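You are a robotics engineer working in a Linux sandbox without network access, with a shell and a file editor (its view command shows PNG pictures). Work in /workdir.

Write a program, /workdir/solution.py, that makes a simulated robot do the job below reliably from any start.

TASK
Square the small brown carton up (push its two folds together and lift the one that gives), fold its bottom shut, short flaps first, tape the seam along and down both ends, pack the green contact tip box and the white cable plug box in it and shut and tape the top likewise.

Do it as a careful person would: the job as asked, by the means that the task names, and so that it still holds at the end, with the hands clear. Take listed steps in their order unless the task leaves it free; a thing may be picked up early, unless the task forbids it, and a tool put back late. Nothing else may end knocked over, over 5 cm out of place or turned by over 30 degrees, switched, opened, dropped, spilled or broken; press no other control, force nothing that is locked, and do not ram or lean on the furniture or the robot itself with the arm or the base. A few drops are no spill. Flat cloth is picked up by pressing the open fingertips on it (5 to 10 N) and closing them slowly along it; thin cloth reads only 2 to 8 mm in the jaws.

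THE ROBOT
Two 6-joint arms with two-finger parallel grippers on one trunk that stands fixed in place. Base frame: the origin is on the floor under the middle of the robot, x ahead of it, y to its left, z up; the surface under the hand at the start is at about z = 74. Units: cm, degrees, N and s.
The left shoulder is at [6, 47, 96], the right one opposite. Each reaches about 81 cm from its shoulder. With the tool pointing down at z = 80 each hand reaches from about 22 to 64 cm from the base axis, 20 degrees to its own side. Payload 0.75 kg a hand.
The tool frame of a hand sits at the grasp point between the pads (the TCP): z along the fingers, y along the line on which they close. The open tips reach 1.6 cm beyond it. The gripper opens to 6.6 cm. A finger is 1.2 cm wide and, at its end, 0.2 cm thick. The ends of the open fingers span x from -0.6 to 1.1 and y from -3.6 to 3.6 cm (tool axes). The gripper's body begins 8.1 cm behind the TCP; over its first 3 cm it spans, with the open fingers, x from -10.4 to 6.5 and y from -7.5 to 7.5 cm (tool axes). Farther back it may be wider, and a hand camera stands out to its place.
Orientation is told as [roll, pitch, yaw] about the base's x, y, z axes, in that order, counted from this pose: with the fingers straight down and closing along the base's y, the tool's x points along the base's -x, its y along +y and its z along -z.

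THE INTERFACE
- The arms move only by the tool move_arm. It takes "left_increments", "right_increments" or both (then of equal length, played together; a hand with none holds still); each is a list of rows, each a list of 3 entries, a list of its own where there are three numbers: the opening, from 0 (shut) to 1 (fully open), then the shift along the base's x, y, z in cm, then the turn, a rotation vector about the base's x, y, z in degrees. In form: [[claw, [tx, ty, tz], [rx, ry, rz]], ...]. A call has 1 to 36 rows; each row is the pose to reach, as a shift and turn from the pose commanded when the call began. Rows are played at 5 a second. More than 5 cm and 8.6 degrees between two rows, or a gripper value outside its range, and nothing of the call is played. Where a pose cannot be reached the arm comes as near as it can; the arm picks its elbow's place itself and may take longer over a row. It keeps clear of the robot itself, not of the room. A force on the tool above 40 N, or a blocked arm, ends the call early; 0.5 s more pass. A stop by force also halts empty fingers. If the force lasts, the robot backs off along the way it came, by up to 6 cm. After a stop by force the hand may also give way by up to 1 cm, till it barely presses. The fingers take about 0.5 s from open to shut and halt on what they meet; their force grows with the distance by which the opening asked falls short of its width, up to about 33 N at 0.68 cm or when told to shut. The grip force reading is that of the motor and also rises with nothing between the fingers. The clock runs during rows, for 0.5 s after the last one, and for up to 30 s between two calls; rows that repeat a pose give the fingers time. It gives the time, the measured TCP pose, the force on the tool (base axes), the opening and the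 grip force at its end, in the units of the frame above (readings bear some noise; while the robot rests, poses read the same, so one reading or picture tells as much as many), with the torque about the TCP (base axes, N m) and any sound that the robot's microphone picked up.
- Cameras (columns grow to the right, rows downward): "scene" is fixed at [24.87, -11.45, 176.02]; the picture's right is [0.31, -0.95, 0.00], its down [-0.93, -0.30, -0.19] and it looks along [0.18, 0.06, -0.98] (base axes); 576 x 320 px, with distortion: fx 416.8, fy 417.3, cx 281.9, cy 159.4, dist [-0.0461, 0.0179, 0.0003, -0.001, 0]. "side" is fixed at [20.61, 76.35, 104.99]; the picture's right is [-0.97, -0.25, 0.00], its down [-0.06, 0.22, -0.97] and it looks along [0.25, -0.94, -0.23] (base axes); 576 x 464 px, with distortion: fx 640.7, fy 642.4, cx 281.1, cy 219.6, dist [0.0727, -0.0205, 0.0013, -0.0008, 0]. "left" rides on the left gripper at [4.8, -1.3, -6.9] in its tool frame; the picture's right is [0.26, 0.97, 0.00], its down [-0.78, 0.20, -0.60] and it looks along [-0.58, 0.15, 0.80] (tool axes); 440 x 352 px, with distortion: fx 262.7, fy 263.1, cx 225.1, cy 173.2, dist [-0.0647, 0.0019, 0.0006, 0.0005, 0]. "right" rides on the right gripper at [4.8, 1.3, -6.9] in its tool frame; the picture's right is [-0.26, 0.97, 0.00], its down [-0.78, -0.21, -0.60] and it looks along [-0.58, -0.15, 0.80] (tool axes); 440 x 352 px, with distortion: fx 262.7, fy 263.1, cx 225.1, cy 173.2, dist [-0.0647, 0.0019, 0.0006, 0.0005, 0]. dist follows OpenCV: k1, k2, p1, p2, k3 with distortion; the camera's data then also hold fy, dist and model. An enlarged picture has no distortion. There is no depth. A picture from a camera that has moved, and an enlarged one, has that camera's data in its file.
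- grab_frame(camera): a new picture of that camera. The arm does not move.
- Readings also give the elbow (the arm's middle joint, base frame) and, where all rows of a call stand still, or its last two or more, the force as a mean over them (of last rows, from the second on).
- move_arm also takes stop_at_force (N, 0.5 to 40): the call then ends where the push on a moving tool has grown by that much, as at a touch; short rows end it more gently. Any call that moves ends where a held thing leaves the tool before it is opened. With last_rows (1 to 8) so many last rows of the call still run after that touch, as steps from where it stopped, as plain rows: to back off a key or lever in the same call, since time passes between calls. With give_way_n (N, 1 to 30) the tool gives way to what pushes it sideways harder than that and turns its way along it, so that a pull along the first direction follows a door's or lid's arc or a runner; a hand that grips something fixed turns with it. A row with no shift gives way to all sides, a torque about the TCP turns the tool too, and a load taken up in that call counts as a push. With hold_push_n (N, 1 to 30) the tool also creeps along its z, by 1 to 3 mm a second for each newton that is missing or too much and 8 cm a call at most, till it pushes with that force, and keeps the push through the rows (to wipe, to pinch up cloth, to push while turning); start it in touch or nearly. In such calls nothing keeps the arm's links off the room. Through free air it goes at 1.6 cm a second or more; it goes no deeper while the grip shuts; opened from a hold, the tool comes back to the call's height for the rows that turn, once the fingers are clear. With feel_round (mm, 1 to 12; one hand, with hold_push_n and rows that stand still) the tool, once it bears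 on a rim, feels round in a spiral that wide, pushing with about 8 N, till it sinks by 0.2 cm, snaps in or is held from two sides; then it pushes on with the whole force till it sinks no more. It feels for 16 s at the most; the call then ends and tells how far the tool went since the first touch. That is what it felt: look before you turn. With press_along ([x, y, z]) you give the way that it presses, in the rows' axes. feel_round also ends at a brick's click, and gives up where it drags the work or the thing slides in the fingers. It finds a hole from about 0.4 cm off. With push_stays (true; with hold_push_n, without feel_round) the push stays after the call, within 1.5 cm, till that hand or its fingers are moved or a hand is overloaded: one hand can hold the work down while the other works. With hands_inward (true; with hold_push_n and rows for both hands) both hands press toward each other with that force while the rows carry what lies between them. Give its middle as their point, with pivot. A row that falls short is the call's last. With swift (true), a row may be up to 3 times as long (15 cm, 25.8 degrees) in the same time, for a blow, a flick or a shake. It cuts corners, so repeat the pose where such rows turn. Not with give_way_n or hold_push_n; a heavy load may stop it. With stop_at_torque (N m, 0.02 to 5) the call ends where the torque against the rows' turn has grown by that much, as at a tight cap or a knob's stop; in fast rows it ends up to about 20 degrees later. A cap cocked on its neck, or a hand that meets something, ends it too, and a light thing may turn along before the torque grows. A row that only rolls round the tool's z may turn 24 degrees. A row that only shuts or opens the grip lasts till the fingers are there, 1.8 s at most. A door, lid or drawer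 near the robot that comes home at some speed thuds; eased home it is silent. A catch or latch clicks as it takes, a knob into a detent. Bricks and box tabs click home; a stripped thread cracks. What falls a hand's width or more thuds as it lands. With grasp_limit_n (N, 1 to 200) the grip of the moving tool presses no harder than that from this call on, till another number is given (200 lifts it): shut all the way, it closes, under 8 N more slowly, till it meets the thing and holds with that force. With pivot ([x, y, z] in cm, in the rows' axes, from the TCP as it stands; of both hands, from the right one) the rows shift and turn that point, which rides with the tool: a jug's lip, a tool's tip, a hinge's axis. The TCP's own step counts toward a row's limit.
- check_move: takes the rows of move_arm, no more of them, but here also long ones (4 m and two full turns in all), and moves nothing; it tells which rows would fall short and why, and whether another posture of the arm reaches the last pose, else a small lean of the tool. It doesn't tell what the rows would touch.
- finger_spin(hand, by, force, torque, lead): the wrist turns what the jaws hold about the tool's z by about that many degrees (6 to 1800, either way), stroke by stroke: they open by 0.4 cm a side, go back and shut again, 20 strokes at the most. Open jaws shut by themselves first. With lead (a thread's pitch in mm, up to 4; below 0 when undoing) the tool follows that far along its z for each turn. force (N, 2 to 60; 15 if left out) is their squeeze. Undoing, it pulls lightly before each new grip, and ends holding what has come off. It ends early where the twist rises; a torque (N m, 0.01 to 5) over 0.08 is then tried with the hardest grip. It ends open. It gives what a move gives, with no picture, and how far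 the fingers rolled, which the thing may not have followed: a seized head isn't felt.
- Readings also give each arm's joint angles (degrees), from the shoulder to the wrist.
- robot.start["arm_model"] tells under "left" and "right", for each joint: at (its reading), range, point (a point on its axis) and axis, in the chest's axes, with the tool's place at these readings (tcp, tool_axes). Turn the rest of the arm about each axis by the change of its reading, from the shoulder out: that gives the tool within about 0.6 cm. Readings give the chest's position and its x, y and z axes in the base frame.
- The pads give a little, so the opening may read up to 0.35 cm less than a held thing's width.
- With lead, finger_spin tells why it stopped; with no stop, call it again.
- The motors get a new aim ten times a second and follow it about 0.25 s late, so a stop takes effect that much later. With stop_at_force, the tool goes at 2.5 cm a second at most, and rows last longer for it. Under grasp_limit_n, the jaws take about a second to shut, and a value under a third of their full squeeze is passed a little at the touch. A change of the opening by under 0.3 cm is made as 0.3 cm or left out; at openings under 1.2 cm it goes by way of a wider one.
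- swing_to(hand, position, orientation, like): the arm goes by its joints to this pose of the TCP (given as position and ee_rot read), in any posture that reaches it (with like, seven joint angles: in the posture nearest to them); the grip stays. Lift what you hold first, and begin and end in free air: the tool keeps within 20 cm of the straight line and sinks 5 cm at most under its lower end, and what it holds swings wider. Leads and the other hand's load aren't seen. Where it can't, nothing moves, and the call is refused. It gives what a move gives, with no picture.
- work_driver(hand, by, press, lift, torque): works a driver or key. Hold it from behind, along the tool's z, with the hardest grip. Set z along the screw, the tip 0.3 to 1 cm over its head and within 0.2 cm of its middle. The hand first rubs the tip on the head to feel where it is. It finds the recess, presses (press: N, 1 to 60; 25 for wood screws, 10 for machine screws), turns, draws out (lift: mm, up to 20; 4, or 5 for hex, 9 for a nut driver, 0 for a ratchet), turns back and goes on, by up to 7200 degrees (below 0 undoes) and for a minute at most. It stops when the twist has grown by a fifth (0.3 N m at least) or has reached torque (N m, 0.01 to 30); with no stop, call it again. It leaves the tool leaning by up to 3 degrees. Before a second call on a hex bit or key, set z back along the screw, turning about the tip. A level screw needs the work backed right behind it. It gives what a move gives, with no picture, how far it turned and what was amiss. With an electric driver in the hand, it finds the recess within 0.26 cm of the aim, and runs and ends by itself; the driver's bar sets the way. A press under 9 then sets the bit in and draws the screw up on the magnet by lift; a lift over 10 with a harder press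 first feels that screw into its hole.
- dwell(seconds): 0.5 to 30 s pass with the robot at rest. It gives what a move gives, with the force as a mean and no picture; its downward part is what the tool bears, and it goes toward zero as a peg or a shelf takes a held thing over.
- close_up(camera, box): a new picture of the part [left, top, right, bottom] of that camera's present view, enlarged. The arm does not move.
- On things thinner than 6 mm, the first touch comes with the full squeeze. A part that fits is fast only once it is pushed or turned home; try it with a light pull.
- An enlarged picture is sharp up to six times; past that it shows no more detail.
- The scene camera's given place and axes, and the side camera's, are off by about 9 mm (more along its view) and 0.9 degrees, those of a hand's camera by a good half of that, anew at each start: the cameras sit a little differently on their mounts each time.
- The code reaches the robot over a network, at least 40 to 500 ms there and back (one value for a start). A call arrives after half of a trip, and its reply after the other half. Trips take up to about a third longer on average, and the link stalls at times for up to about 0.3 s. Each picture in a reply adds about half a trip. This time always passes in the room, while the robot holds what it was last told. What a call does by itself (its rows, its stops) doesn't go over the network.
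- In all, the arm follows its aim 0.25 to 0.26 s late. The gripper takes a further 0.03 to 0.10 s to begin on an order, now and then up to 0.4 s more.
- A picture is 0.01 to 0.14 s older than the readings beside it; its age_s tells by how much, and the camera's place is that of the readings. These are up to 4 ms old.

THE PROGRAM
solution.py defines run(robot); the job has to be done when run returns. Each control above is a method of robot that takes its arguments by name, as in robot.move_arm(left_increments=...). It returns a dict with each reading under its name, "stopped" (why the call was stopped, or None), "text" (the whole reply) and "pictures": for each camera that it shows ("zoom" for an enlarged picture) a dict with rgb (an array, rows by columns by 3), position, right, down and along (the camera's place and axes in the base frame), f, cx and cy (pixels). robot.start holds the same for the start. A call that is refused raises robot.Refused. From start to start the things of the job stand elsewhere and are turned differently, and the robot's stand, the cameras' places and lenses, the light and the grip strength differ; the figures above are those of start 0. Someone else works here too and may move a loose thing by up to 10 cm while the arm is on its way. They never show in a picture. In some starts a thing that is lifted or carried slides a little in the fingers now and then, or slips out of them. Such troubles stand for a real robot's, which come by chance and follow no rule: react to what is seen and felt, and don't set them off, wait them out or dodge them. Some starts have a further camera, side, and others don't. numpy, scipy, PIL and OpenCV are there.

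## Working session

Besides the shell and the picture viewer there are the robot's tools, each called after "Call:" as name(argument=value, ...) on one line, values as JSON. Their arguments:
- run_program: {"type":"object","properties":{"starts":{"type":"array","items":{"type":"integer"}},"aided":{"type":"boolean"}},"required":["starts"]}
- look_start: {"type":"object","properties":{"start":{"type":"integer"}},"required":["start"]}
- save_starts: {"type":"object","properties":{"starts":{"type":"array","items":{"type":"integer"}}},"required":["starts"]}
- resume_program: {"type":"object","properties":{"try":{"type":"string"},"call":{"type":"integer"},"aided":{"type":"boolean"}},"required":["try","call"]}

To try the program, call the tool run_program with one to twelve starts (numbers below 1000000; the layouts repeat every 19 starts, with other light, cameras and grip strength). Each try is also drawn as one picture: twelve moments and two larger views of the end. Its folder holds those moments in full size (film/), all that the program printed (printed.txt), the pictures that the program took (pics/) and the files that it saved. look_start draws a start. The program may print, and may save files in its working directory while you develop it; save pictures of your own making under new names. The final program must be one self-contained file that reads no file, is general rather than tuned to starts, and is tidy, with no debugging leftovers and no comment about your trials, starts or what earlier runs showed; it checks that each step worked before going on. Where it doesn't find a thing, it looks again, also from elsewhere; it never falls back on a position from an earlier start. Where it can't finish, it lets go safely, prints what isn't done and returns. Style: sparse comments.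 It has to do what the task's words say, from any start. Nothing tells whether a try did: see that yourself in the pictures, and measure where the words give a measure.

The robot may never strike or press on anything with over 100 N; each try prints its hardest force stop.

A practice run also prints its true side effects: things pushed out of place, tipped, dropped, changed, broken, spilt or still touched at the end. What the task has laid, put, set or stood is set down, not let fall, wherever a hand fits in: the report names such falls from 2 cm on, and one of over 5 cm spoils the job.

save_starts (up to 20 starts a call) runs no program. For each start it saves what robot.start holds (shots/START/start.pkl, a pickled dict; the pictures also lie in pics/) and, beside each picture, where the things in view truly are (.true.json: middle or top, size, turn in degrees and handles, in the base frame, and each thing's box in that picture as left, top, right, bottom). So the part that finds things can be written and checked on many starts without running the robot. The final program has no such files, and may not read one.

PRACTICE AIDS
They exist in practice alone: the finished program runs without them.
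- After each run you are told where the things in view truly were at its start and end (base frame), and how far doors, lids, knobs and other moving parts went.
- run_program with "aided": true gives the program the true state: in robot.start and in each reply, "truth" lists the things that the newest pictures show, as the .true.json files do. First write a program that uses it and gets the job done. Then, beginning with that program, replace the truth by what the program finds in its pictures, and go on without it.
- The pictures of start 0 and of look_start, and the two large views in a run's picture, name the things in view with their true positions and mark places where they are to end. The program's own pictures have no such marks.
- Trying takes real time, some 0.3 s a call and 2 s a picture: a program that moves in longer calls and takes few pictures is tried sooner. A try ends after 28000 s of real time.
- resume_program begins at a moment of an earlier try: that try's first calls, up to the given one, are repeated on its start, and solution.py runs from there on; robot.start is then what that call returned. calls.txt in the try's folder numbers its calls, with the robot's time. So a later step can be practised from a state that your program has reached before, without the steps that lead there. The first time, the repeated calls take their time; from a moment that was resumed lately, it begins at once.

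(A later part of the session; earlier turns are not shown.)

```bash
cd /workdir && sed -n 281,520p src/d_job.py
```

```text
        self.arms.move({hand: [shifted(way[-1], up * Z) for up in (0, above + 1)]})
        self.places[thing][:3] = end
        self.look(thing)

    def box_grips(self, box, place, leans):
        return [Pose(on_table(place, box.size[2] - 0.9), aim(yaw, lean), OPEN) for lean in leans
                for yaw in sorted((place[2], place[2] + 180), key=lambda yaw: abs(wrap(yaw + 35)))]

    def off_carton(self, points):
        """How far points keep from the standing carton."""
        if self.carton is FLAT:
            return np.inf
        place = self.places[self.carton]
        return (np.abs((points - on_table(place)) @ rot(Z, place[2])) - UPTURNED.size / vec(2, 2, 0.9)).max(axis=-1).min()

    def pick_box(self, box, leans):
        """Take a box by its long sides and lift it."""
        hand = self.left

        def paths():
            grips = sorted(self.box_grips(box, self.places[box], leans), key=lambda grip: -min(self.off_carton(grip.p + OUTLINE @ grip.R.T), 2.5))
            return [[shifted(grip, 8 * Z), grip] for grip in grips]

        def nearer():
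            top, axis = on_table(self.places[box], box.size[2]), heading(self.places[box][2])
            shift = 6 * heading(bearing(hand.shoulder - top))
            return top + np.sign(axis @ shift) * (box.size[0] / 2 - 2) * axis, [self.places[box] + shift]

        for _ in range(6):
            if max(hand.plan(path)[0] for path in paths()) < 4:
                self.drag(hand, box, nearer, 0)
                continue
            grip = self.approach(box, lambda: {hand: hand.choose(paths(), 6)})[hand][1]
            self.arms.move({hand: shifted(grip, 3 * Z)})
            self.arms.settle(hand)
            self.arms.move({hand: grip}, 1.0)
            width = self.arms.grip(hand, 0) if hand.at.p[2] - grip.p[2] < 1.3 else 0
            probe(f"gripped {width}")
            if abs(width - box.size[1]) < 0.5:
                hand.take(box, 2, np.zeros(3), (box.at(self.places[box])[0] - hand.at.p) @ grip.R)
                self.box_lean = np.degrees(np.arccos(min(-grip.R[2, 2], 1)))
                self.arms.move({hand: shifted(grip, 8 * Z)})
                return
            if abs(width - box.size[2]) < 0.4:
                box.roll_over()
            self.arms.grip(hand, OPEN)
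            self.arms.move({hand: shifted(grip, 8 * Z)})
        raise Trouble(f"cannot take hold of the {box.name}")

    def rooms_for(self, box, others, lean=20):
        """Places where a box is out of the way and easy to pack from, the nearest first."""
        flat = FLAT.at(self.places[FLAT]) if self.carton is FLAT else []
        swept = np.vstack(flat + FLAT.at(self.flat_place))
        squaring = Thing("", "", block((-18, 30), (-14, 14), (0,)), block((-29, 0), (-4.5, 4.5), (0,)),
                         block((-24, -16), (-8, 8), (0,))).at(self.flat_place)
        carton = UPRIGHT.at((*self.pack_place, *UNFOLDED))
        taken = ~self.free | footprint([*flat, *others], 1.0)
        needed = footprint([swept, *squaring, drum(17, (0,)) + on_table(self.work_place), *carton], 1.0)
        tall = footprint(carton, 2.0) | (MAP[..., 0] < PLATFORM[0] + 3)
        x, y, yaw = self.places[box]
        moves = np.hypot(MAP[..., 0] - x, MAP[..., 1] - y)
        width = box.size[1] / 2
        options = []
        for turned in (yaw, *range(-90, 90, 15)):
            grip = self.box_grips(box, (0, 0, turned), [lean])[0]
            reach = np.linalg.norm(MAP + grip.p - WRIST * grip.R[:, 2] - self.left.shoulder, axis=2)
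            needs = Thing("", "", box.solids[0], block((-2, 2), (-width - 1.7, width + 1.7), (0,))).at((0, 0, turned))
            cost = moves + abs(wrap(turned - yaw, 180)) / 20 + 1000 * (reach > 58) + 400 * (MAP[..., 1] > 42)
            cost += 400 * share(3 * taken + needed, stencil(needs, 0.4)) + 200 * share(tall, stencil([grip.p + OUTLINE[:8] @ grip.R.T]))
            options.append((cost.min(), vec(*MAP.reshape(-1, 3)[cost.argmin()][:2], turned)))
        options.sort(key=lambda option: option[0])
        return [room for cost, room in options if cost < options[0][0] + 20]

    def parking(self, box, lean=20):
        """The long white box has the first choice of room."""
        if box is WHITE_BOX:
            return self.rooms_for(box, GREEN_BOX.at(self.places[GREEN_BOX]), lean)
        return self.rooms_for(box, WHITE_BOX.at(self.places[WHITE_BOX]) + WHITE_BOX.at(self.rooms_for(WHITE_BOX, [])[0]), lean)

    def set_box_down(self):
        """Park the box in hand, or else put it back where it was."""
        hand, box = self.left, self.left.holds
        grips = [grip for room in (*self.parking(box, self.box_lean), self.places[box]) for grip in self.box_grips(box, room, [self.box_lean])]
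        above, down = hand.choose(([shifted(grip, (TABLE + up - hand.lowest(grip)) * Z) for up in (6, -0.2)] for grip in grips), 3)
        self.arms.travel({hand: [above, down]}, 82 if self.carton is FLAT else self.floor)
        self.arms.press({hand: down._replace(opening=0)}, speed=1.0)
        hand.free()
        self.arms.grip(hand, OPEN)
        self.arms.move({hand: above})
        self.places[box] = vec(*down.p[:2], bearing(down.R[:, 1]) - 90)
        self.look(box, hand)

    def clear_boxes(self):
        for box in BOXES * 3:
            miss = self.parking(box)[0] - self.places[box]
            if np.linalg.norm(miss[:2]) > 1.5 or abs(wrap(miss[2], 180)) > 20:
                self.pick_box(box, (20, 28, 12, 35, 42, 0))
                self.set_box_down()
        self.rest(self.left)

    # ------------------------------------------------------------ squaring up

    def slide_flat(self):
        def plan():
            """A flat only turns under the fingertips while it slides, so a short way is made longer."""
            start, end = self.places[FLAT][:3], self.flat_place
            first, last = (on_table(place, 1.1) + 9.5 * heading(place[2]) for place in (start, end))
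            lacking = np.clip(abs(end[2] - start[2]) - np.linalg.norm(last - first), 0, 10)
            return first, [(start + end) / 2 - lacking / 2 * X, end]

        for ease in (1, 1, 1, 1.5, 2, 2.5):
            if (np.abs(self.places[FLAT][:3] - self.flat_place) < ease * vec(1.8, 1.5, 5)).all():
                return
            self.drag(self.right, FLAT, plan, OPEN, 4 + 17 * sin(self.places[FLAT][3]))
        raise Trouble("cannot slide the flat carton into place")

    def at_near_fold(self, angle, back=0.0, up=0.0):
        """The left fingertips stand on the table against the lower layer, and lean away as the wall rises."""
        x, y, yaw = self.places[FLAT][:3]
        lean = np.interp(angle, (35, 80), (13, 50))
        corner = on_table((x, y), up + 1.2 * sin(lean)) - (12.07 + back) * heading(yaw)
        return Pose(corner - aim(yaw, lean) @ vec(-0.6, 0, TIP), aim(yaw, lean), 4.0)

    def far_fold(self, angle):
        x, y, yaw = self.places[FLAT][:3]
        return on_table((x, y), 0.7 + 17 * sin(angle)) + (12.4 + 17 * cos(angle)) * heading(yaw)

    def over_far_fold(self, angle, back=0.0, up=0.0):
        """The right fingers overhang the fold, so that they push its upper layer."""
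        yaw = self.places[FLAT][2]
        R = aim(yaw + 180, np.interp(angle, (10, 60), (-14, -22)))
        return Pose(self.far_fold(angle) + back * heading(yaw) + (up + 0.3 - angle / 150) * Z - R @ vec(-0.6, 0, 0.8), R, 5.0)

    def round_far_fold(self, angle, back=0.0, up=0.0, gap=0.0):
        """One right finger lies behind the fold, or a gap away from it; the other comes to bear on the top wall."""
        yaw = self.places[FLAT][2]
        R = aim(yaw + 180, 38, 90)
        depth, opening = (np.interp(angle, (35, 80), ends) for ends in ((1.3, 2.2), (6, 3.6)))
        tip = self.far_fold(angle) - depth * (Z + heading(yaw) / np.tan(np.radians(max(angle, 52))))
        return Pose(tip + back * heading(yaw) + up * Z + R @ vec(0, (opening - gap) / 2 * np.sign(R[2, 1]), -TIP), R, opening + gap)

    def squeeze(self, angle, far_pose):
        """Push the two folds together. Returns how far the right hand got beyond its goal."""
        along = heading(self.places[FLAT][2])
        force = np.interp(angle, (30, 50, 90), (12, 9, 5))
        down = np.interp(angle, (0, 90), (0, 5))
        push = {self.left: (0.7 * force * along - 4 * Z, TIP * Z), self.right: (-force * along - down * Z, TIP * Z)}
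        self.arms.press({self.left: self.at_near_fold(angle), self.right: far_pose}, push)
        probe(f"{angle:.0f} {F()}", True)
        return (far_pose.p - self.right.at.p) @ along

    def raise_walls(self, far_hand, angles):
        """Lift the far fold while squeezing. Returns the angle reached."""
        reached = self.places[FLAT][3]
        for angle in angles:
            if self.squeeze(angle, far_hand(angle)) < -1.7:
                break
            reached = angle
        return reached

    def set_stop(self, angle):
        """Stand the left fingertips just short of the near fold; the carton will slide up to them."""
        self.arms.move({self.left: self.at_near_fold(angle, 0.8, 1)})
        self.arms.settle(self.left)
        self.places[FLAT][:2] -= 0.8 * heading(self.places[FLAT][2])[:2]
        self.arms.move({self.left: [self.at_near_fold(angle)] * 2}, 0.5, push={self.left: (-4 * Z, TIP * Z)})

    def break_open(self):
        left, right, near, far = self.left, self.right, self.at_near_fold, self.over_far_fold
        self.slide_flat()
        self.approach(FLAT, lambda: {left: [near(0, 2, 5), near(0), near(80)], right: [far(0, 3, 5), far(0), far(80)]})
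        self.arms.move({right: far(0, 1.2, 1)})
        self.arms.settle(right)
        self.arms.move({right: far(0, 1.2)}, 0.6)
        self.set_stop(0)
        slack = 0
        for _ in range(3):
            beyond = self.squeeze(2, far(2, -slack))
            if beyond < 0.3:
                break
            slack += beyond
        reached = self.raise_walls(lambda angle: far(angle, -slack), (8, 18, 32, 55, 74))
        rest = max(2, reached - 55)
        self.arms.move({right: [far(angle, 0.3 - slack) for angle in np.linspace(reached, rest, 4)] + [far(rest, 4, 1), far(rest, 6, 6)]}, 1.2)
        self.arms.move({left: [near(reached, 1, 0.5), near(reached, 4, 6)]})
        self.places[FLAT] = vec(*self.places[FLAT][:3], rest)

    def bend_over(self):
        """Take the walls well past square, as far as they go; the creases spring back to square."""
        left, right, near, far = self.left, self.right, self.at_near_fold, self.round_far_fold

        def paths():
            angle = self.places[FLAT][3]
            return {left: [near(angle, 4, 5), near(angle), near(90)], right: [far(angle, 4, 5), far(angle), far(90), far(138)]}

        if self.places[FLAT][3] < 45 and abs(self.places[FLAT][1] - self.flat_place[1]) > 6:
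            self.slide_flat()
        self.approach(FLAT, paths)
        angle = self.places[FLAT][3]
        self.set_stop(angle)
        self.arms.move({right: [far(angle, 3), far(angle)]}, 1.2)
        if self.raise_walls(far, [step for step in (22, 40, 57, 70, 80, 89) if step > angle + 2] + [97]) > 90 and right.at.p[2] > right.goal.p[2] - 1.6:
            right.busy = True
            self.arms.press({right: far(98, gap=0.8)}, {right: (-2 * heading(self.places[FLAT][2]) - 11 * Z, TIP * Z)})
            probe("gap" + F(), True)
            self.arms.move({left: [near(90, 4, 2), near(90, 17, 5)]})
            for angle, force in ((107, 10), (120, 7), (130, 6), (138, 8)):
                self.arms.press({right: far(angle, gap=0.8)}, {right: (-force * Z, TIP * Z)})
                probe("over" + F(), True)
                if angle < 110 and right.at.p[2] < right.goal.p[2] - 1.4:
                    break
            self.arms.call("dwell", seconds=8)
            self.arms.move({right: [far(back, 0.5, 0.6, 0.8) for back in (120, 100, 90, 90) if back < angle]}, 1.0)
            right.free()
            self.places[FLAT][3] = 88
        self.arms.press({left: backed(left.goal, 3), right: backed(right.goal, 8, OPEN)})

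    def square_up(self):
        for _ in range(TRIES):
            self.look(FLAT, self.right)
            if self.places[FLAT][3] > 84:
                return
            if self.places[FLAT][3] < 10:
                self.break_open()
            else:
                self.bend_over()
            probe("free", True)
        raise Trouble("cannot square the carton up")
```

```bash
cd /workdir && cat src/e_flaps.py
```

```text
    def tip_over(self):
        """Pinch the upper bottom flap and with it turn the carton bottom up, onto the work place."""
        hand = self.right

        def path(turn, slant):
            yaw, poses = self.places[FLAT][2], []
            start, end = on_table(self.places[FLAT], 8.85), on_table(self.work_place, 18)
            for done in np.linspace(0, 1, 13):
                tilt, over = min(135 * done, 90), max(done - 0.25, 0) / 0.75
                M = rot(Z, yaw + 90 + (self.work_place[2] - yaw + turn) * over) @ rot(Y, tilt)
                middle = start + (end - start) * vec(over, over, min(tilt / 30, 1))
                poses.append(Pose(middle + M @ vec(-12.2, 0, 8.7), M @ aim(slant, 90, -90)))
            before = Pose(backed(poses[0], 5.4 / cos(slant)).p + 1.5 * Z, aim(yaw + 90 + slant, 72, -90), OPEN)
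            return [before, *poses, shifted(poses[-1], -4.6 * Z)]

        self.rest(self.left)
        *carry, down = self.pinch(hand, lambda: (path(turn, slant) for turn in (-180, 0) for slant in (25, 15, 35, 45)))
        hand.take(FLAT, 1.1, 10 * Z)
        self.places[UPTURNED], self.floor = vec(*self.work_place, *UNFOLDED), 104
        self.arms.move({hand: carry})
        probe(f"carried {hand.width}", True)
        self.arms.move({hand: [down] * 2}, 0.8)
        hand.free()
        self.unpinch(hand, 4)

    def into_opening(self, carton):
        """Colours seen from overhead between the upright flaps, and the area of a pixel on the carton's floor."""
        place = self.places[carton]
        view = self.eyes.place(self.eyes.shoot_round(carton.at(place)))
        opening = block((-11, 11), (-7.5, 7.5), (UPTURNED.size[2] + 8.5 * (carton is UPTURNED),)) @ rot(Z, place[2]).T
        return view.colours, view.fill([opening + on_table(place)]), view.scale(on_table(place, 4)) ** -2

    def stands_open(self, carton):
        """Whether the carton is found standing so, with the shade of its inside to be seen from overhead."""
        if carton in self.places and self.carton is not carton:
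            with suppress(Trouble):
                self.rest(self.left, self.right)
                self.look(carton)
                colours, opening, _ = self.into_opening(carton)
                log("  open", np.median(colours.light[opening]))
                if np.median(colours.light[opening]) < 170:
                    self.carton = carton
        return self.carton is carton

    def stand_up(self):
        if not self.stands_open(UPTURNED):
            self.square_up()
            self.tip_over()
        if not self.stands_open(UPTURNED):
            raise Trouble("the carton does not stand bottom up")

    # ------------------------------------------------------------ folding the flaps

    def on_rim(self, along, across, up):
        """A point told from the middle of the carton's opening: to the right, away and up."""
        place = self.places[self.carton]
        return on_table(place, self.carton.size[2] + up) + rot(Z, place[2]) @ vec(along + across * sin(place[3]), across, 0)

    def toward(self, azimuth, lean, roll=0):
        return aim(self.places[self.carton][2] + azimuth, lean, roll)

    def pinch(self, hand, plan):
        """Take a flap between the fingers; plan() gives paths from before it. Returns the rest of the one chosen."""
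        before, grip, *rest = self.approach(self.carton, lambda: {hand: hand.choose(plan())})[hand]
        self.arms.move({hand: [before, grip]}, 1.5)
        self.arms.settle(hand)
        if np.linalg.norm(hand.at.p - grip.p) > 1.5 or not 0.1 < self.arms.grip(hand, 0) < 0.6:
            raise Trouble("the fingers missed the flap")
        probe(f"pinched {hand.width}", True)
        hand.busy = True
        return rest

    def unpinch(self, hand, opening):
        self.arms.grip(hand, opening)
        self.arms.move({hand: backed(hand.goal, 6.5)})
        hand.free()

    def is_at(self, target, ease=1):
        return (np.abs(self.places[self.carton][:3] - target) < ease * vec(1.2, 1.5, 3)).all()

    def bring(self, hand, target):
        """Slide the carton to a place by the flap that the hand holds."""
        for _ in range(3):
            self.look(self.carton)
            if self.is_at(target):
                return
            self.arms.move({hand: [self.carried(self.carton, hand.goal, target)] * 2}, 1.2, 3)
            self.places[self.carton][:3] = target

    def twist_short_flap(self):
        """Paths that grip the left short flap from above and twist it inward."""
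        yaw, skew = self.places[self.carton][2:4]
        for lean in (25, 35, 15):
            turns = [rot(Z, yaw - skew * (1 - angle / 60)) @ rot(Y, angle) for angle in (0, 25, 40, 55)]
            poses = [Pose(self.on_rim(-12.15, 0, 0) + turn @ vec(0, 1.5, 6.8), turn @ aim(90, lean)) for turn in turns]
            yield [backed(poses[0], 6.5, OPEN)] + poses

    def brace(self):
        """An open sleeve shears at any push, unless a short flap leans in between the long ones."""
        twists = self.pinch(self.right, self.twist_short_flap)
        self.arms.move({self.right: twists + twists[-1:]}, turn=4)
        probe("twisted", True)
        self.folded, self.places[self.carton][LEFT] = BRACED, 24
        self.arms.move({self.right: twists[::-1]}, turn=4)
        self.unpinch(self.right, 3)
        probe("braced", True)

    def at_short_flap(self, hand, angle, radius, across, swing, off=0.0):
        """Shut fingertips on the short flap at the hand's own end; leaning so, the gripper passes the long flaps' ends."""
        R = self.toward(90 + 90 * hand.side - swing, 48)
        along, up = 12.15 - radius * sin(angle) + (0.2 + off) * cos(angle), radius * cos(angle) + (0.2 + off) * sin(angle)
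        corner = vec(np.interp(angle, (30, 50), (-0.6, 1.1)), 0, TIP)
        return Pose(self.on_rim(hand.side * along, across, up) - R @ corner, R, 0)

    def short_stroke(self, hand, first, last):
        def path(swing):
            stroke = [self.at_short_flap(hand, angle, radius, np.interp(angle, (40, 90), (first, last)), swing)
                      for angle, radius in SHORT_STROKE]
            before = self.at_short_flap(hand, 0, 5.5, first, swing, 2.5)
            return [shifted(before, 6 * Z), before, *stroke, stroke[-1], backed(stroke[-1], 9), shifted(before, 6 * Z)]

        return hand.choose(map(path, (12, 20, 5)))

    def crease_short_flap(self, hand, path):
        """Bend it as far in as it goes; it springs back to a little above level."""
        self.arms.move({hand: path[1]})
        self.arms.settle(hand, within=0.4)
        self.arms.move({hand: path[2:-2]}, 1.2)
        probe(F(), True)
        reached = hand.at.p[2] < hand.goal.p[2] + 2.5
        self.arms.move({hand: path[-2:]})
        probe(F(), True)
        if not reached:
            raise Trouble("a short flap does not fold")
        self.places[self.carton][LEFT if hand is self.left else RIGHT] = 62

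    def crease_left_flap(self):
        left, right = self.left, self.right
        paths = self.approach(self.carton, lambda: {
            left: self.short_stroke(left, -2.5, -2.5),
            right: right.choose([self.at_short_flap(right, 0, up, -2.5, swing, off) for up, off in ((11, 4), (1, 2.5), (1, 0))]
                                for swing in (12, 20, 30))})
        self.arms.move({right: paths[right][1:]}, 1.5)
        self.crease_short_flap(left, paths[left])
        self.folded = LEFT_IN
        self.arms.move({right: paths[right][1::-1]})
        self.find(self.carton)

    def about_crease(self, side, pose, angle):
        """A pose turned inward about the crease of the far (1) or near (-1) long flap."""
        crease, turn = self.on_rim(0, 8.65 * side, 0), rot(heading(self.places[self.carton][2]), side * angle)
        return Pose(crease + turn @ (pose.p - crease), turn @ pose.R)

    def pinch_long_flap(self, side, angle, target):
        """The left hand takes a long flap at about this angle, in a way that lets it twist it and slide the carton."""
        def paths():
            for lean in (75, 85):
                grip = Pose(self.on_rim(-9.5, 8.65 * side, 6), self.toward(0, lean))
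                twists = [self.about_crease(side, grip, bent) for bent in (angle, 40, 75, 40)]
                moved = [self.carried(self.carton, pose, target) for pose in twists]
                yield [backed(twists[0], 6.5, OPEN), *([twists[0], *moved] if side > 0 else [*twists, *moved[:1:-1]])]

        self.pinch(self.left, paths)

    def twist(self, side, grip, *angles):
        self.arms.move({self.left: [shifted(self.about_crease(side, grip, angle), -Z) for angle in angles]}, turn=4)
        probe("twisted", True)

    def over_short_flaps(self, along, up):
        """Tilted so, the open right hand has a fingertip on the left short flap and a finger's back on the right one."""
        R = rot(heading(self.places[self.carton][2] + 90), 31) @ self.toward(90, 20)
        return Pose(self.on_rim(along, 1.2, up) - R @ vec(0.25, 3.5 * np.sign(R[2, 1]), TIP), R, OPEN)

    def onto_long_flap(self, side):
        """The right fingertips come down on a long flap so squarely that they also hold the carton in place."""
        across = heading(self.places[self.carton][2] + 90)
        return self.right.choose([by_tip(self.on_rim(6, 3.5 * side, up), rot(across, tilt) @ self.toward(90, lean), 0)
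                                  for up in (11, 5, 0.3)] for tilt, lean in ((15, 0), (15, 8), (25, 8), (35, 8)))

    def check_level(self, hand):
        if abs(hand.at.p[2] - hand.goal.p[2]) > 1.5:
            raise Trouble("a long flap does not lie level under the fingers")

    def take_over(self, side, grip, path):
        """The right hand takes a long flap from the left one, so flat that pressing it does not shove the carton."""
        right = self.right
        self.twist(side, grip, 55, 72, 72)
        self.folded = max(self.folded, FAR_IN)
        self.places[self.carton][[FAR if side > 0 else NEAR, LEFT, RIGHT]] = 90
        self.arms.move({right: path[:2]})
        for up in (3, 2.2, 1.6):
            self.arms.press({right: shifted(path[2], up * Z)}, {right: (-3 * Z, TIP * Z)}, 1.0)
            probe("taken" + F(), True)
            if right.at.p[2] > right.goal.p[2] + 0.1:
                break
        right.busy = True
        self.unpinch(self.left, 1.8)
        self.arms.bear_down(right, path[2], 19)
        probe("pressed" + F(), True)
        self.check_level(right)

    def trap_short_flaps(self, grip, onward):
        """The far flap only passes over the short ones while both are held level."""
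        right = self.right
        path = self.short_stroke(right, 6, 3.5)
        self.arms.travel({right: path}, self.floor)
        self.crease_short_flap(right, path)
        clear, *down = (self.over_short_flaps(*step) for step in ((-6.2, 13), (-6.2, 5), (-5.8, 2), (-5.5, -1.2)))
        self.arms.travel({right: [clear, *down, clear, *onward]}, self.floor)
        self.arms.move({right: down[0]})
        self.arms.move({right: down[1:]}, 1.2)
        probe("both" + F(), True)
        self.twist(1, grip, 25, 45, 45)
        self.arms.move({right: [down[1], clear, onward[0]]}, 1.8)

    def crease_long_flaps(self):
        """Bend the far flap in, then the near one while the right hand holds the carton down by the far one."""
        left, right = self.left, self.right
        bent = 40 * (self.folded == FAR_IN)
        self.pinch_long_flap(1, bent, self.work_place)
        self.bring(left, self.work_place)
        grip, onto = self.about_crease(1, left.goal, -bent), self.onto_long_flap(1)
        if self.folded == FAR_IN:
            self.arms.travel({right: onto}, self.floor)
        else:
            self.trap_short_flaps(grip, onto)
        self.take_over(1, grip, onto)

        self.pinch_long_flap(-1, 0, self.tape_place)
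        grip = left.goal
        self.folded, self.places[self.carton][[FAR, NEAR]] = NEAR_IN, 40
        self.twist(-1, grip, 25, 40, 60, 75, 75, 60)
        self.arms.move({right: [shifted(onto[2], 1.6 * Z), *onto[1::-1]], left: self.about_crease(-1, grip, 40)}, 1.5)
        right.free()
        self.rest(right)

    def fold_long_flaps(self):
        """The right hand takes the near flap over; the left folds the far one and ends up holding both."""
        left, right = self.left, self.right
        onto = self.onto_long_flap(-1)
        self.arms.travel({right: onto}, self.floor)
        self.take_over(-1, self.about_crease(-1, left.goal, -40), onto)
        path = self.approach(self.carton, lambda: {left: left.choose(
            [by_corner(self.on_rim(-3, across - OPEN / 2, up), self.toward(0, lean), OPEN) for across, up in LONG_STROKE]
            for lean in (45, 35, 52))})[left]
        self.arms.move({left: path[1:]}, 1.0, push={left: (-2 * Z, TIP * Z)})
        self.arms.bear_down(left, path[-1], 16)
        probe("down" + F(), True)
        left.busy = True
        self.arms.move({right: onto[1::-1]})
        right.free()
        probe("shut" + F(), True)
        self.places[self.carton][FAR] = 90
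        self.check_level(left)

    def shut_flaps(self):
        """Fold all four flaps, going on from where they have been got to. The left hand stays on them."""
        self.places[self.carton][[FAR, NEAR]] = 40 * (self.folded >= vec(FAR_IN, NEAR_IN))
        self.look(self.carton)
        if self.folded == SLACK:
            self.brace()
        if self.folded == BRACED:
            self.crease_left_flap()
        if self.folded < NEAR_IN:
            self.crease_long_flaps()
        else:
            self.pinch_long_flap(-1, 25, self.tape_place)
            self.arms.move({self.left: self.about_crease(-1, self.left.goal, 15)}, turn=4)
        self.bring(self.left, self.tape_place)
        self.fold_long_flaps()
```

```bash
cd /workdir && cat src/f_tape.py
```

```text
    # ------------------------------------------------------------ taping

    def slide_gun(self):
        """Take a fallen gun by its handle and slide it round toward its own place; tip it over if it stands on edge."""
        hand, gun = self.right, self.gun
        on_edge = gun in GUNS_ON_EDGE

        def grips():
            place = self.places[gun]
            for slant, lean, from_end, roll in product((0, 12, -12), (20, 0, -20, -40), (5.5, 8.5), (180, 0)):
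                point = on_table(place) + rot(Z, place[2]) @ np.maximum(on_handle(gun, from_end), (-99, -99, 2.5))
                grip = Pose(point, rot(heading(place[2]), slant) @ aim(place[2], lean, roll))
                path = [shifted(grip, 8 * Z, OPEN), grip]
                if np.linalg.norm(point + OUTLINE @ grip.R.T - gun.at(place)[0].mean(axis=0), axis=1).min() > 7.5 and hand.plan(path)[0] > 0:
                    yield path

        def paths():
            place = self.places[gun]
            for turn, (above, grip) in product((0, 40, -40, 80, -80, 120, -120, 180), grips()):
                target = self.gun_home + vec(-2, 0, turn + (gun.pitch if on_edge else 0))
                way = [self.carried(gun, grip, place + wrap(target - place) * done) for done in (0.25, 0.5, 0.75, 1)]
                axis = heading(target[2])
                tipped = [Pose(turned(way[-1].p, axis, angle, on_table(target)), rot(axis, angle) @ way[-1].R) for angle in range(25, 66, 10)]
                way += [pose for pose in tipped if on_edge and pose.p[2] + (OUTLINE[2:] @ pose.R[2]).min() > TABLE + 1.2]
                if min(self.off_carton(pose.p + OUTLINE @ pose.R.T) for pose in (grip, *way)) > 0.5:
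                    yield [above, grip, *way, backed(way[-1], 8)]

        def nearer():
            roll = gun.at(self.places[gun])[0]
            top = vec(*roll.mean(axis=0)[:2], roll[:, 2].max())
            return top, [self.places[gun] + 7 * heading(bearing(hand.shoulder - top))]

        if not any(hand.plan(path)[0] > 1 for path in paths()):
            return self.drag(hand, gun, nearer, 0)
        _, grip, *way, away = self.approach(gun, lambda: {hand: hand.choose(paths(), 5)})[hand]
        self.grip_handle(grip, 3.2 if on_edge else 2.15)
        self.arms.move({hand: way + way[-1:]}, 1.5, 4)
        probe("slid", True)
        self.arms.grip(hand, 5.5)
        self.arms.move({hand: away}, 1.5)

    def grip_handle(self, grip, width=2.15):
        hand = self.right
        self.arms.move({hand: shifted(grip, 4.5 * Z)})
        self.arms.settle(hand)
        self.arms.move({hand: [grip] * 2}, 1.0)
        probe("gun", True)
        self.handle_width = self.arms.grip(hand, 0)
        if abs(self.handle_width / width - 1) > 0.11:
            log("  width", hand.width)
            self.release_handle(grip)
            raise Trouble("cannot take hold of the tape gun")

    def release_handle(self, grip):
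        self.right.free()
        self.arms.grip(self.right, 5.3)
        self.arms.move({self.right: shifted(grip, 7 * Z)})

    def handle_end(self, gun, place, height):
        return on_table(place, height) + rot(Z, place[2]) @ (on_handle(gun, 2) * vec(1, 1, 0))

    def overturn_gun(self):
        """Lift a gun that lies plate up by its handle's end, till it hangs from the fingers, and lay it down the other way."""
        hand, gun = self.right, self.gun

        def lifting(roll, pull):
            end = self.handle_end(gun, self.places[gun], 2.3)
            grip, top = Pose(end, aim(self.places[gun][2], 0, roll)), 31.5 * Z + pull * heading(bearing(hand.shoulder - end))
            return [shifted(grip, 8 * Z, OPEN), grip, shifted(grip, 10 * Z), shifted(grip, top)]

        def laying(roll):
            yaw, end = self.gun_home[2], self.handle_end(GUN, self.gun_home, 2.5)
            return [Pose(end + ahead * heading(yaw) + up * Z, aim(yaw, lean, roll + 180)) for ahead, up, lean in HANDLE_WAY]

        rolls = [roll for roll in (0, 180) if hand.plan(laying(roll))[0] > 0]
        if not any(hand.plan(lifting(roll, 16))[0] > 1 for roll in rolls):
            return self.slide_gun()
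        _, grip, *lift = self.approach(gun, lambda: {hand: hand.choose(lifting(roll, pull) for pull in (0, 8, 16) for roll in rolls)})[hand]
        path = laying(0 if grip.R[:, 0] @ heading(self.places[gun][2]) < 0 else 180)
        self.grip_handle(grip)
        hand.take(None, 2.5, np.zeros(3))
        self.arms.move({hand: lift}, 1.5)
        self.arms.travel({hand: path}, TABLE + 28)
        self.arms.move({hand: path[1:] + path[-1:]}, 1.2, 4)
        probe("laid", True)
        self.release_handle(path[-1])

    def gun_grips(self, place, up, opening=None):
        """Paths down to the handle. The gun turns to suit fingers that are a little askew, which the wrist may need."""
        for askew in (0, 4, -4, 8, -8):
            grip = Pose(on_table(place) + rot(Z, place[2]) @ self.gun_hold.p, rot(Z, place[2] + askew) @ GUN_HOLD.R)
            if self.off_carton(grip.p + OUTLINE @ grip.R.T) > 1:
                yield [shifted(grip, vec(-0.2, 0, 1) * up, opening), grip]

    def can_take_gun(self, place):
        return any(self.right.plan(path)[0] > 1 for path in self.gun_grips(place, 9))

    def ready_gun(self):
        """Get the gun to lie on its plate, where the hand can take it."""
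        self.gun_hold = held(9)
        for _ in range(TRIES):
            self.find_gun()
            if self.gun is GUN and self.can_take_gun(self.places[GUN]):
                return
            if self.gun_home is None:
                self.gun_home = vec(self.work_place[0] + 12, self.places[GUN][1], 0)
            with carrying_on():
                self.overturn_gun() if self.gun is OVERTURNED_GUN else self.slide_gun()
            self.withdraw(self.right)
        raise Trouble("the tape gun lies where it cannot be taken")

    def take_gun(self):
        self.ready_gun()
        hand = self.right
        grip = self.approach(GUN, lambda: {hand: hand.choose(self.gun_grips(self.places[GUN], 9, 5.3), 4)})[hand][1]
        if self.gun_home is None:
            self.gun_home = self.places[GUN]
        self.grip_handle(grip)
        hand.take(GUN, 2.5, vec(4, 1, 0) @ GUN_HOLD.R, (block((-18.4, 11.6), (-7.3, 5.3), (-1, 5.3)) - GUN_HOLD.p) @ GUN_HOLD.R)

    def put_gun_back(self):
        hand = self.right
        above, grip = hand.choose(self.gun_grips(self.gun_home, 4), 4)
        if hand.at.p[1] > -55 and hand.at.p[2] > 85:
            self.arms.travel({hand: self.hanging()}, self.on_rim(0, 0, 4)[2])
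        self.arms.travel({hand: [above, grip]}, 78)
        self.arms.settle(hand)
        self.arms.press({hand: shifted(grip, -0.2 * Z)}, speed=0.8)
        self.release_handle(grip)

    def return_gun(self):
        """Get the gun to lie where it was taken from."""
        for _ in range(4):
            if self.right.holds is GUN:
                with carrying_on():
                    self.put_gun_back()
                if self.right.busy:
                    continue
            self.find_gun()
            if self.gun_home is None or self.gun is GUN and (np.abs(wrap(self.places[GUN] - self.gun_home)) < (2.5, 2.5, 16)).all():
                self.gun_home = None
                return
            self.take_gun()
        raise Trouble("the tape gun is not back in its place")

    def roller_at(self, step, off=0.0):
        """The gun is pulled from right to left, head down, its handle leading."""
        along, up, lean = step[:3]
        back = heading(self.places[self.carton][2])
        across = np.cross(back, Z)
        first, last, tilt = self.gun_slant
        lean, tilt = np.interp(lean, (-30, 0, 65), (first, 0, last)), np.interp(lean, (0, 65), (0, tilt))
        gun = rot(back, tilt) @ rot(across, lean) @ np.column_stack([-Z, back, across])
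        creep = np.interp(along, (-13, 2, 10, 13), (0.55, 0.45, 0.15, -0.25))  # on the top the roller creeps toward the robot
        sag = 0.15 if self.carton is UPRIGHT else -0.1
        roller = self.on_rim(along, creep, up + sag) - (off * unit(self.roller_push(step)) if any(step[3:]) else 0)
        return Pose(roller + gun @ (self.gun_hold.p - ROLLER), gun @ self.gun_hold.R)

    def roller_push(self, step):
        return step[3] * heading(self.places[self.carton][2]) + step[4] * Z

    def hanging(self):
        """Here the gun can turn between lying and hanging, low over the table and clear of the carton."""
        turn = rot(Z, self.tape_place[2] - self.places[self.carton][2])
        return Pose(vec(self.work_place[0] + 7, -60, 100), turn @ self.roller_at((0, 0, 3)).R)

    def slant_gun(self):
        """Lean the gun less at the walls, or tilt it sideways at the last one, only as far as the arm needs."""
        for (last, tilt), first in product(((65, 0), (65, 4), (60, 0), (63, 8), (56, 4), (56, 8), (56, 12)), (-30, -20, -10, 0)):
            self.gun_slant = first, last, tilt
            path = [self.hanging(), *map(self.roller_at, TAPE_WAY)]
            if self.right.plan(path)[0] > 5 and self.right.stretch(path[1]) < 57.5:
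                break
        log("  tilt", self.gun_slant, self.right.plan(path)[0])
        return path

    def see_hold(self, views):
        """Add an overhead view, and find from all so far how the gun has drooped and slid in the fingers."""
        def gun(x):
            return [(corners - held(*x).p) @ held(*x).R for corners in HANGING_GUN.solids]

        tool, usual = self.right.at, vec(9, 0, 0, 0)
        view = self.eyes.place(self.eyes.shoot_round([tool.p + corners @ tool.R.T for corners in gun(usual)], 7))
        views.append(view.moved(tool.R.T, (view.position - tool.p) @ tool.R))
        x, unsure, fitting = fit_outlines(lambda x: (views, [gun(x)]), usual, vec(6, 1, 2, 0.5), [HANGING_GUN], 3)
        log("  hold", x, unsure, fitting)
        pickle.dump(({'zoom': {k: v for k, v in view.__dict__.items() if k != 'colours'}}, tuple(tool), self.arms.robot.truth, self.places[self.carton]), open(f'gun_{self.arms.robot.n}.pkl', 'wb'))  # dev
        if len(views) > 1 and fitting > 0.45 and unsure[0] < 1.5 and unsure[2] < 0.8 and abs(x[2]) < 2.5:
            self.gun_hold = held(*x)
            return True
        return False

    def bring_gun(self):
        self.arms.travel({self.right: self.slant_gun()}, 79)
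        views = []
        for step in ((21, -2, -20), (19, -3, 5), (21, 2, -30), (20, -2, -8)):
            pose = shifted(self.roller_at(step), 4 * heading(self.places[self.carton][2] - 90))
            if self.right.plan([self.right.goal, pose])[0] > 3:
                self.arms.move({self.right: [pose] * 2})
                if self.see_hold(views):
                    self.slant_gun()
                    self.arms.move({self.right: self.roller_at(TAPE_WAY[0])})
                    self.arms.move({self.right: [self.roller_at(TAPE_WAY[1])] * 2}, 1.0)
                    gshow(TAPE_WAY[0][:2])
                    self.arms.settle(self.right)
                    return
        raise Trouble("the tape gun does not sit well in the hand")

    def anchor(self):
        """Hold the carton down beside the seam, out of the gun's way."""
        hand = self.left
        path = hand.choose([by_corner(self.on_rim(-9, 6.5, up), self.toward(azimuth, lean), 0) for up in (4, 0.3)]
                           for lean in (55, 45) for azimuth in (-50, -42, -58))
        if hand.busy:
            self.arms.move({hand: [shifted(hand.goal, 2 * Z), backed(shifted(hand.goal, 2 * Z), 4)]}, 1.5)
        self.arms.travel({hand: path}, self.on_rim(0, 0, 3)[2])
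        self.arms.bear_down(hand, path[1], 20)
        hand.busy = True
        probe("anchor" + F(), True)
        self.look(self.carton)

    def roll(self, steps, in_the_way):
        """Roll tape onto one face, following the card and pressing harder where no tape is heard to come."""
        hand, roller, force = self.right, (ROLLER - self.gun_hold.p) @ self.gun_hold.R, self.roller_push(steps[0])
        on_top = force[2] < -2
        inward = -Z if on_top else heading(bearing(force))
        depth, lead, laid, silent = 0, np.zeros(3), 0, 0
        for step in steps:
            if on_top and in_the_way and step[0] < 4:
                if self.folded < TAPED:
                    raise Trouble("no tape is heard to come off the roll")
                self.anchor()
                in_the_way = False
            pose, rips = self.roller_at(step), self.arms.rips
            # Pressing on the spot swings the gun in the fingers, so on the top that is the last resort.
            for deeper in (0.2, 0.2, 0.4) if silent else (0,) if on_top and laid else (0, 0.2, 0.4):
                if hand.width < self.handle_width - 0.12:
                    raise Trouble("the tape gun has slid in the fingers")
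                self.arms.move({hand: [shifted(pose, (depth + deeper) * inward + lead)] * 2}, 1.0, 4, {hand: (force, roller)})
                gshow((round(step[0], 1), step[1], round(depth + deeper, 1), lead.round(1)))
                miss = hand.at.p - pose.p + (hand.at.R - pose.R) @ roller
                if miss @ inward > 2.1 or np.linalg.norm(miss) > 3.5:
                    raise Trouble("the roller has left the seam")
                depth = np.clip(miss @ inward, -0.8, 1.1)
                lead = np.clip(lead - 0.6 * (miss - (miss @ inward) * inward), -1, 1)
                if self.arms.rips > rips:
                    break
            laid += self.arms.rips > rips
            silent = 0 if self.arms.rips > rips else silent + 1
            if on_top and laid > 1:
                self.folded = TAPED
            if silent > 2:
                raise Trouble("no tape is heard to come off the roll")

    def lay_tape(self):
        """Pass along the seam. The left hand makes way once the tape holds the flaps."""
        self.look(self.carton)
        in_the_way = self.left.busy
        if not in_the_way:
            self.anchor()
        self.bring_gun()
        gshow(TAPE_WAY[1][:2])
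        passed = list(TAPE_WAY[:2])
        try:
            for push, steps in groupby(TAPE_WAY[2:], lambda step: step[3:]):
                steps = list(steps)
                passed += steps
                if any(push):
                    self.roll(steps, in_the_way)
                else:
                    self.arms.move({self.right: [*map(self.roller_at, steps)]}, 1.0, 4)
                    gshow(steps[-1][:2])
        except Trouble:
            here = min(range(len(passed)), key=lambda i: np.linalg.norm(self.roller_at(passed[i]).p - self.right.at.p))
            self.arms.move({self.right: [self.roller_at(step, 3) for step in passed[here::-1]]}, 1.5)
            raise

    def leave_carton(self):
        if self.left.busy:
            self.arms.press({self.left: shifted(self.left.goal, 4 * Z)})
            self.left.free()
        self.floor = self.on_rim(0, 0, 4)[2]
        self.rest(self.left)

    def tape_shows(self, view, spots):
        """For each spot of the seam, whether it is of a deeper colour than the card to either side."""
        shows = []
        for along, up in spots:
            row = vec(*[self.on_rim(along, across, up) for across in (-1.2, -0.8, 0.8, 1.2, -6.5, -5.5, -4.5, 4.5, 5.5, 6.5)])
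            seam, beside = np.split(sample(view.colours.warmth + 2 * view.colours.redness, view.project(row[None]))[0], [4])
            card = beside[beside > 0.15]
            shows.append(len(card) > 1 and np.median(seam) > np.median(card) + 0.1)
            self.contrasts.append(np.median(seam) - np.median(card) if len(card) > 1 else 0)  # dev
        log("  tape", vec(*self.contrasts)); self.contrasts = []  # dev
        return np.array(shows)

    def is_taped(self, tail):
        """Look at each end with a hand's camera, and at the top with all three, as the tape may glare in one."""
        self.contrasts = []  # dev
        self.look(self.carton)
        top = [(along, 0) for along in range(-10, 11, 2)]
        taped = self.tape_shows(self.eyes.place(self.eyes.shoot_round(self.carton.at(self.places[self.carton]))), top)
        for hand in (self.left, self.right):
            middle = self.on_rim(12.35 * hand.side, 0, -3)
            inward = self.places[self.carton][2] + 90 + 90 * hand.side
            aside = np.sign(wrap(bearing(middle - hand.shoulder) - inward))
            view = self.view_of(hand, middle, (25, 15, 35), 26, [inward + aside * angle for angle in (0, 20, 40)])
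            self.rest(hand)
            if not self.tape_shows(view, [(12.35 * hand.side, up) for up in (-0.9, -2.85, -4.6)[:tail]]).all():
                return False
            taped |= self.tape_shows(view, top)
        return taped.all()

    def tape(self):
        if self.folded < TAPED and not self.left.busy:
            self.shut_flaps()
        passes = 0
        for _ in range(TRIES):
            if self.folded < TAPED:
                self.check_level(self.left)
            with carrying_on():
                self.take_gun()
                self.lay_tape()
                passes += 1
                self.leave_carton()
            with carrying_on():
                self.return_gun()
            if self.right.busy:
                break
            if self.folded == TAPED:
                self.leave_carton()
                if self.is_taped(3 if passes < 2 else 2):
                    return
            self.look(self.carton)
            if not self.is_at(self.tape_place, 2):
                if self.folded < TAPED:
                    break
                self.slide_carton(self.tape_place)
        raise Trouble("the seam is not taped all along")
```

```bash
cd /workdir && cat src/g_pack.py src/h_run.py; cat dev/final.py
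```

```text
    # ------------------------------------------------------------ packing

    def at_end_wall(self, hand, place, height, roll=None, back=0.0):
        """Fingertips on the hand's own end wall: spread and square to it they hold, shut and aslant they are a pivot."""
        inward = -hand.side * heading(place[2])
        if roll is None:
            R = rot(inward, -45 * (hand is self.right)) @ aim(bearing(inward), 55)
        else:
            R = rot(inward, roll) @ aim(bearing(inward), 90 - 8 * cos(roll))
        contact = on_table(place, height) - (12.35 + back + 0.6 * abs(R[:, 0] @ inward)) * inward
        return Pose(contact - TIP * R[:, 2], R, 0 if roll is None else 6)

    def clamp(self, driver, way):
        """Take the carton between the hands along way(), a list of places, heights and rolls of the driving hand."""
        hands = (self.left, self.right)

        def poses(step, back=0.0, up=0.0):
            place, height, roll = step
            return {hand: self.at_end_wall(hand, place, height + up, roll if hand is driver else None, back) for hand in hands}

        def paths():
            steps = [poses(way()[0], 4, 3), *map(poses, way()), poses(way()[-1], 3, 3)]
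            return {hand: [step[hand] for step in steps] for hand in hands}

        self.approach(self.carton, paths)
        self.arms.move(poses(way()[0], 1.8))
        self.arms.settle(*hands)
        self.places[self.carton][:2] -= 0.7 * driver.side * heading(self.places[self.carton][2])[:2]
        steps = way()
        self.arms.move({driver: poses(steps[0])[driver]}, 0.8)
        for part in [steps[:1] * 2] + [steps[i:i + 4] for i in range(1, len(steps), 4)]:
            push = {hand: (-13 * hand.side * heading(part[-1][0][2]), TIP * Z) for hand in hands}
            self.arms.move({hand: [poses(step)[hand] for step in part] for hand in hands}, 1.2, 5, push)
            cshow(f"clamp {part[-1][2]:.0f}")
        self.arms.move({hand: [poses(steps[-1], *away)[hand] for away in ((0.5, 0), (3, 0), (3, 3))] for hand in hands}, 1.0)
        self.places[self.carton][:3] = steps[-1][0]

    def slide_carton(self, target):
        def way():
            start = self.places[self.carton][:3]
            return [(start + (target - start) * done, 13.5 if self.carton is UPTURNED else 7.3, 0) for done in np.linspace(0, 1, 9)]

        self.clamp(self.left, way)

    def turn_upright(self):
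        def roll():
            start = self.places[UPTURNED][:3]
            return [(start + (self.pack_place - start) * done,
                     np.interp(done, (0, 0.1, 0.2, 0.7, 0.95, 1), (11.15, 14, 16, 16, 10, 7.3)), 180 - sense * 180 * done)
                    for done in np.linspace(0, 1, 21)]

        if not self.stands_open(UPRIGHT):
            self.look(UPTURNED)
            if not self.is_at(self.pack_place):
                self.slide_carton(self.pack_place)
            sense = np.sign(self.right.q[4])
            self.places[UPRIGHT] = vec(*self.pack_place, *UNFOLDED)
            self.clamp(self.right, roll)
        if not self.stands_open(UPRIGHT):
            raise Trouble("the carton does not stand open side up")
        self.floor, self.folded = 96, BRACED

    def pack_box(self, box, tilt):
        """The gripper only just fits the opening, so it is tilted to set a box down at one side."""
        hand = self.left

        def path():
            lean = np.clip(self.box_lean, 18, 27)
            R = rot(heading(self.places[UPRIGHT][2]), tilt) @ self.toward(0, lean)
            down = Pose(self.on_rim(0.5, 9.2 * sin(tilt), 0), R)
            down = shifted(down, (TABLE + 2 * BOARD - hand.lowest(down)) * Z)
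            aside = np.sign(tilt) * heading(self.places[UPRIGHT][2] + 90)
            return {hand: [Pose(self.on_rim(-2.5, 0, 10.5 + box.size[2]), self.toward(0, lean + 5))] + [
                shifted(down, up * Z + off * aside) for up, off in ((11, 0.5), (6, 0.5), (4, -0.3), (1.5, -0.3), (0, 0))]}

        self.pick_box(box, (20, 26, 12, 33))
        *entry, down = self.approach(UPRIGHT, path)[hand]
        self.flaps_knocked = True
        try:
            self.arms.move({hand: entry[1]})
            self.arms.settle(hand)
            probe("entry" + F(), True)
            self.arms.move({hand: entry[2:4]}, 1.2)
            probe("entry" + F(), True)
            self.arms.press({hand: down}, {hand: (-3 * Z, TIP * Z)}, 0.8)
            probe("down" + F(), True, 'left')
            if hand.at.p[2] > down.p[2] + 1.5:
                raise Trouble(f"the {box.name} does not go down into the carton")
            hand.free()
            self.arms.grip(hand, OPEN)
        finally:
            self.arms.move({hand: [pose for pose in entry[:0:-1] if pose.p[2] > hand.at.p[2]] + entry[:1]}, 1.5)
        self.flaps_knocked = False
        probe("out" + F(), True, 'left')
        log(things(self.arms.robot.truth).get(box.name))
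        self.rest(hand)

    def is_packed(self, box):
        self.look(UPRIGHT)
        colours, opening, pixel = self.into_opening(UPRIGHT)
        pale = colours.warmth < 0.55 * np.median(colours.warmth[opening])
        shows = colours.green if box is GREEN_BOX else pale & (colours.light > 50) & ~closed(colours.green, 25)
        log("  inside", box.name, blobs(shows & opening, 5)[0].sum() * pixel if blobs(shows & opening, 5) else 0)
        return any(part.sum() * pixel > 12 for part in blobs(shows & opening, 5))

    def spread_long_flaps(self):
        """The gripper does not get past a flap that has been knocked inward."""
        for side in (1, -1):
            self.pinch_long_flap(side, 0, self.pack_place)
            grip = self.left.goal
            self.arms.move({self.left: [self.about_crease(side, grip, angle) for angle in (-12, -24, -24, 0)]}, turn=4)
            probe("spread", True)
            self.unpinch(self.left, 4)
        self.rest(self.left)

    def pack(self):
        for box, tilt in ((GREEN_BOX, 22), (WHITE_BOX, -18)):
            if not self.is_packed(box):
                if self.flaps_knocked:
                    self.flaps_knocked = False
                    self.spread_long_flaps()
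                self.pack_box(box, tilt)
        if not all(map(self.is_packed, BOXES)):
            raise Trouble("a box is not to be seen in the carton")


def run(robot):
    job = Job(robot)
    stages = [("finding the things", job.survey), ("making room", job.clear_boxes),
              ("squaring the carton up", job.square_up), ("standing it bottom up", job.stand_up),
              ("folding the bottom shut", job.shut_flaps), ("taping the bottom", job.tape),
              ("turning the carton upright", job.turn_upright), ("packing the two boxes", job.pack),
              ("folding the top shut", job.shut_flaps), ("taping the top", job.tape),
              ("putting the tape gun back", job.return_gun)]
    for number, (_, step) in enumerate(stages):
        try:
            job.attempt(step)
        except Exception as trouble:
            job.let_go()
            print(f"Stopped: {trouble}. Not done: {', '.join(words for words, _ in stages[number:])}.")
            return
    print("The carton is packed, shut and taped.")
#!/usr/bin/env python3
"""final.py [out]: build the finished program (no dev code)"""
import glob,os,re,sys,ast,subprocess
os.chdir('/workdir')
text=''.join(open(f).read() for f in sorted(glob.glob('src/[a-z]_*.py')))
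DEV=('probe','log','gshow','cshow')
drop=set()
for n in ast.walk(ast.parse(text)):
    if isinstance(n,ast.Expr) and isinstance(n.value,ast.Call) and getattr(n.value.func,'id','') in DEV:
        drop|=set(range(n.lineno,n.end_lineno+1))
L=[l for i,l in enumerate(text.split('\n'),1) if i not in drop and not l.endswith('# dev')]
text=re.sub(r'\n{4,}','\n\n\n','\n'.join(L)).rstrip()+'\n'
ast.parse(text)
out=sys.argv[1] if len(sys.argv)>1 else 'solution.py'
open(out,'w').write(text); print(out,text.count('\n'),'lines')
for w in ('truth','pickle','probe','traceback','open(','contrasts'):
    for l in text.split('\n'):
        if re.search(r'(?<![\w.])'+re.escape(w),l): print('!!',l)
```

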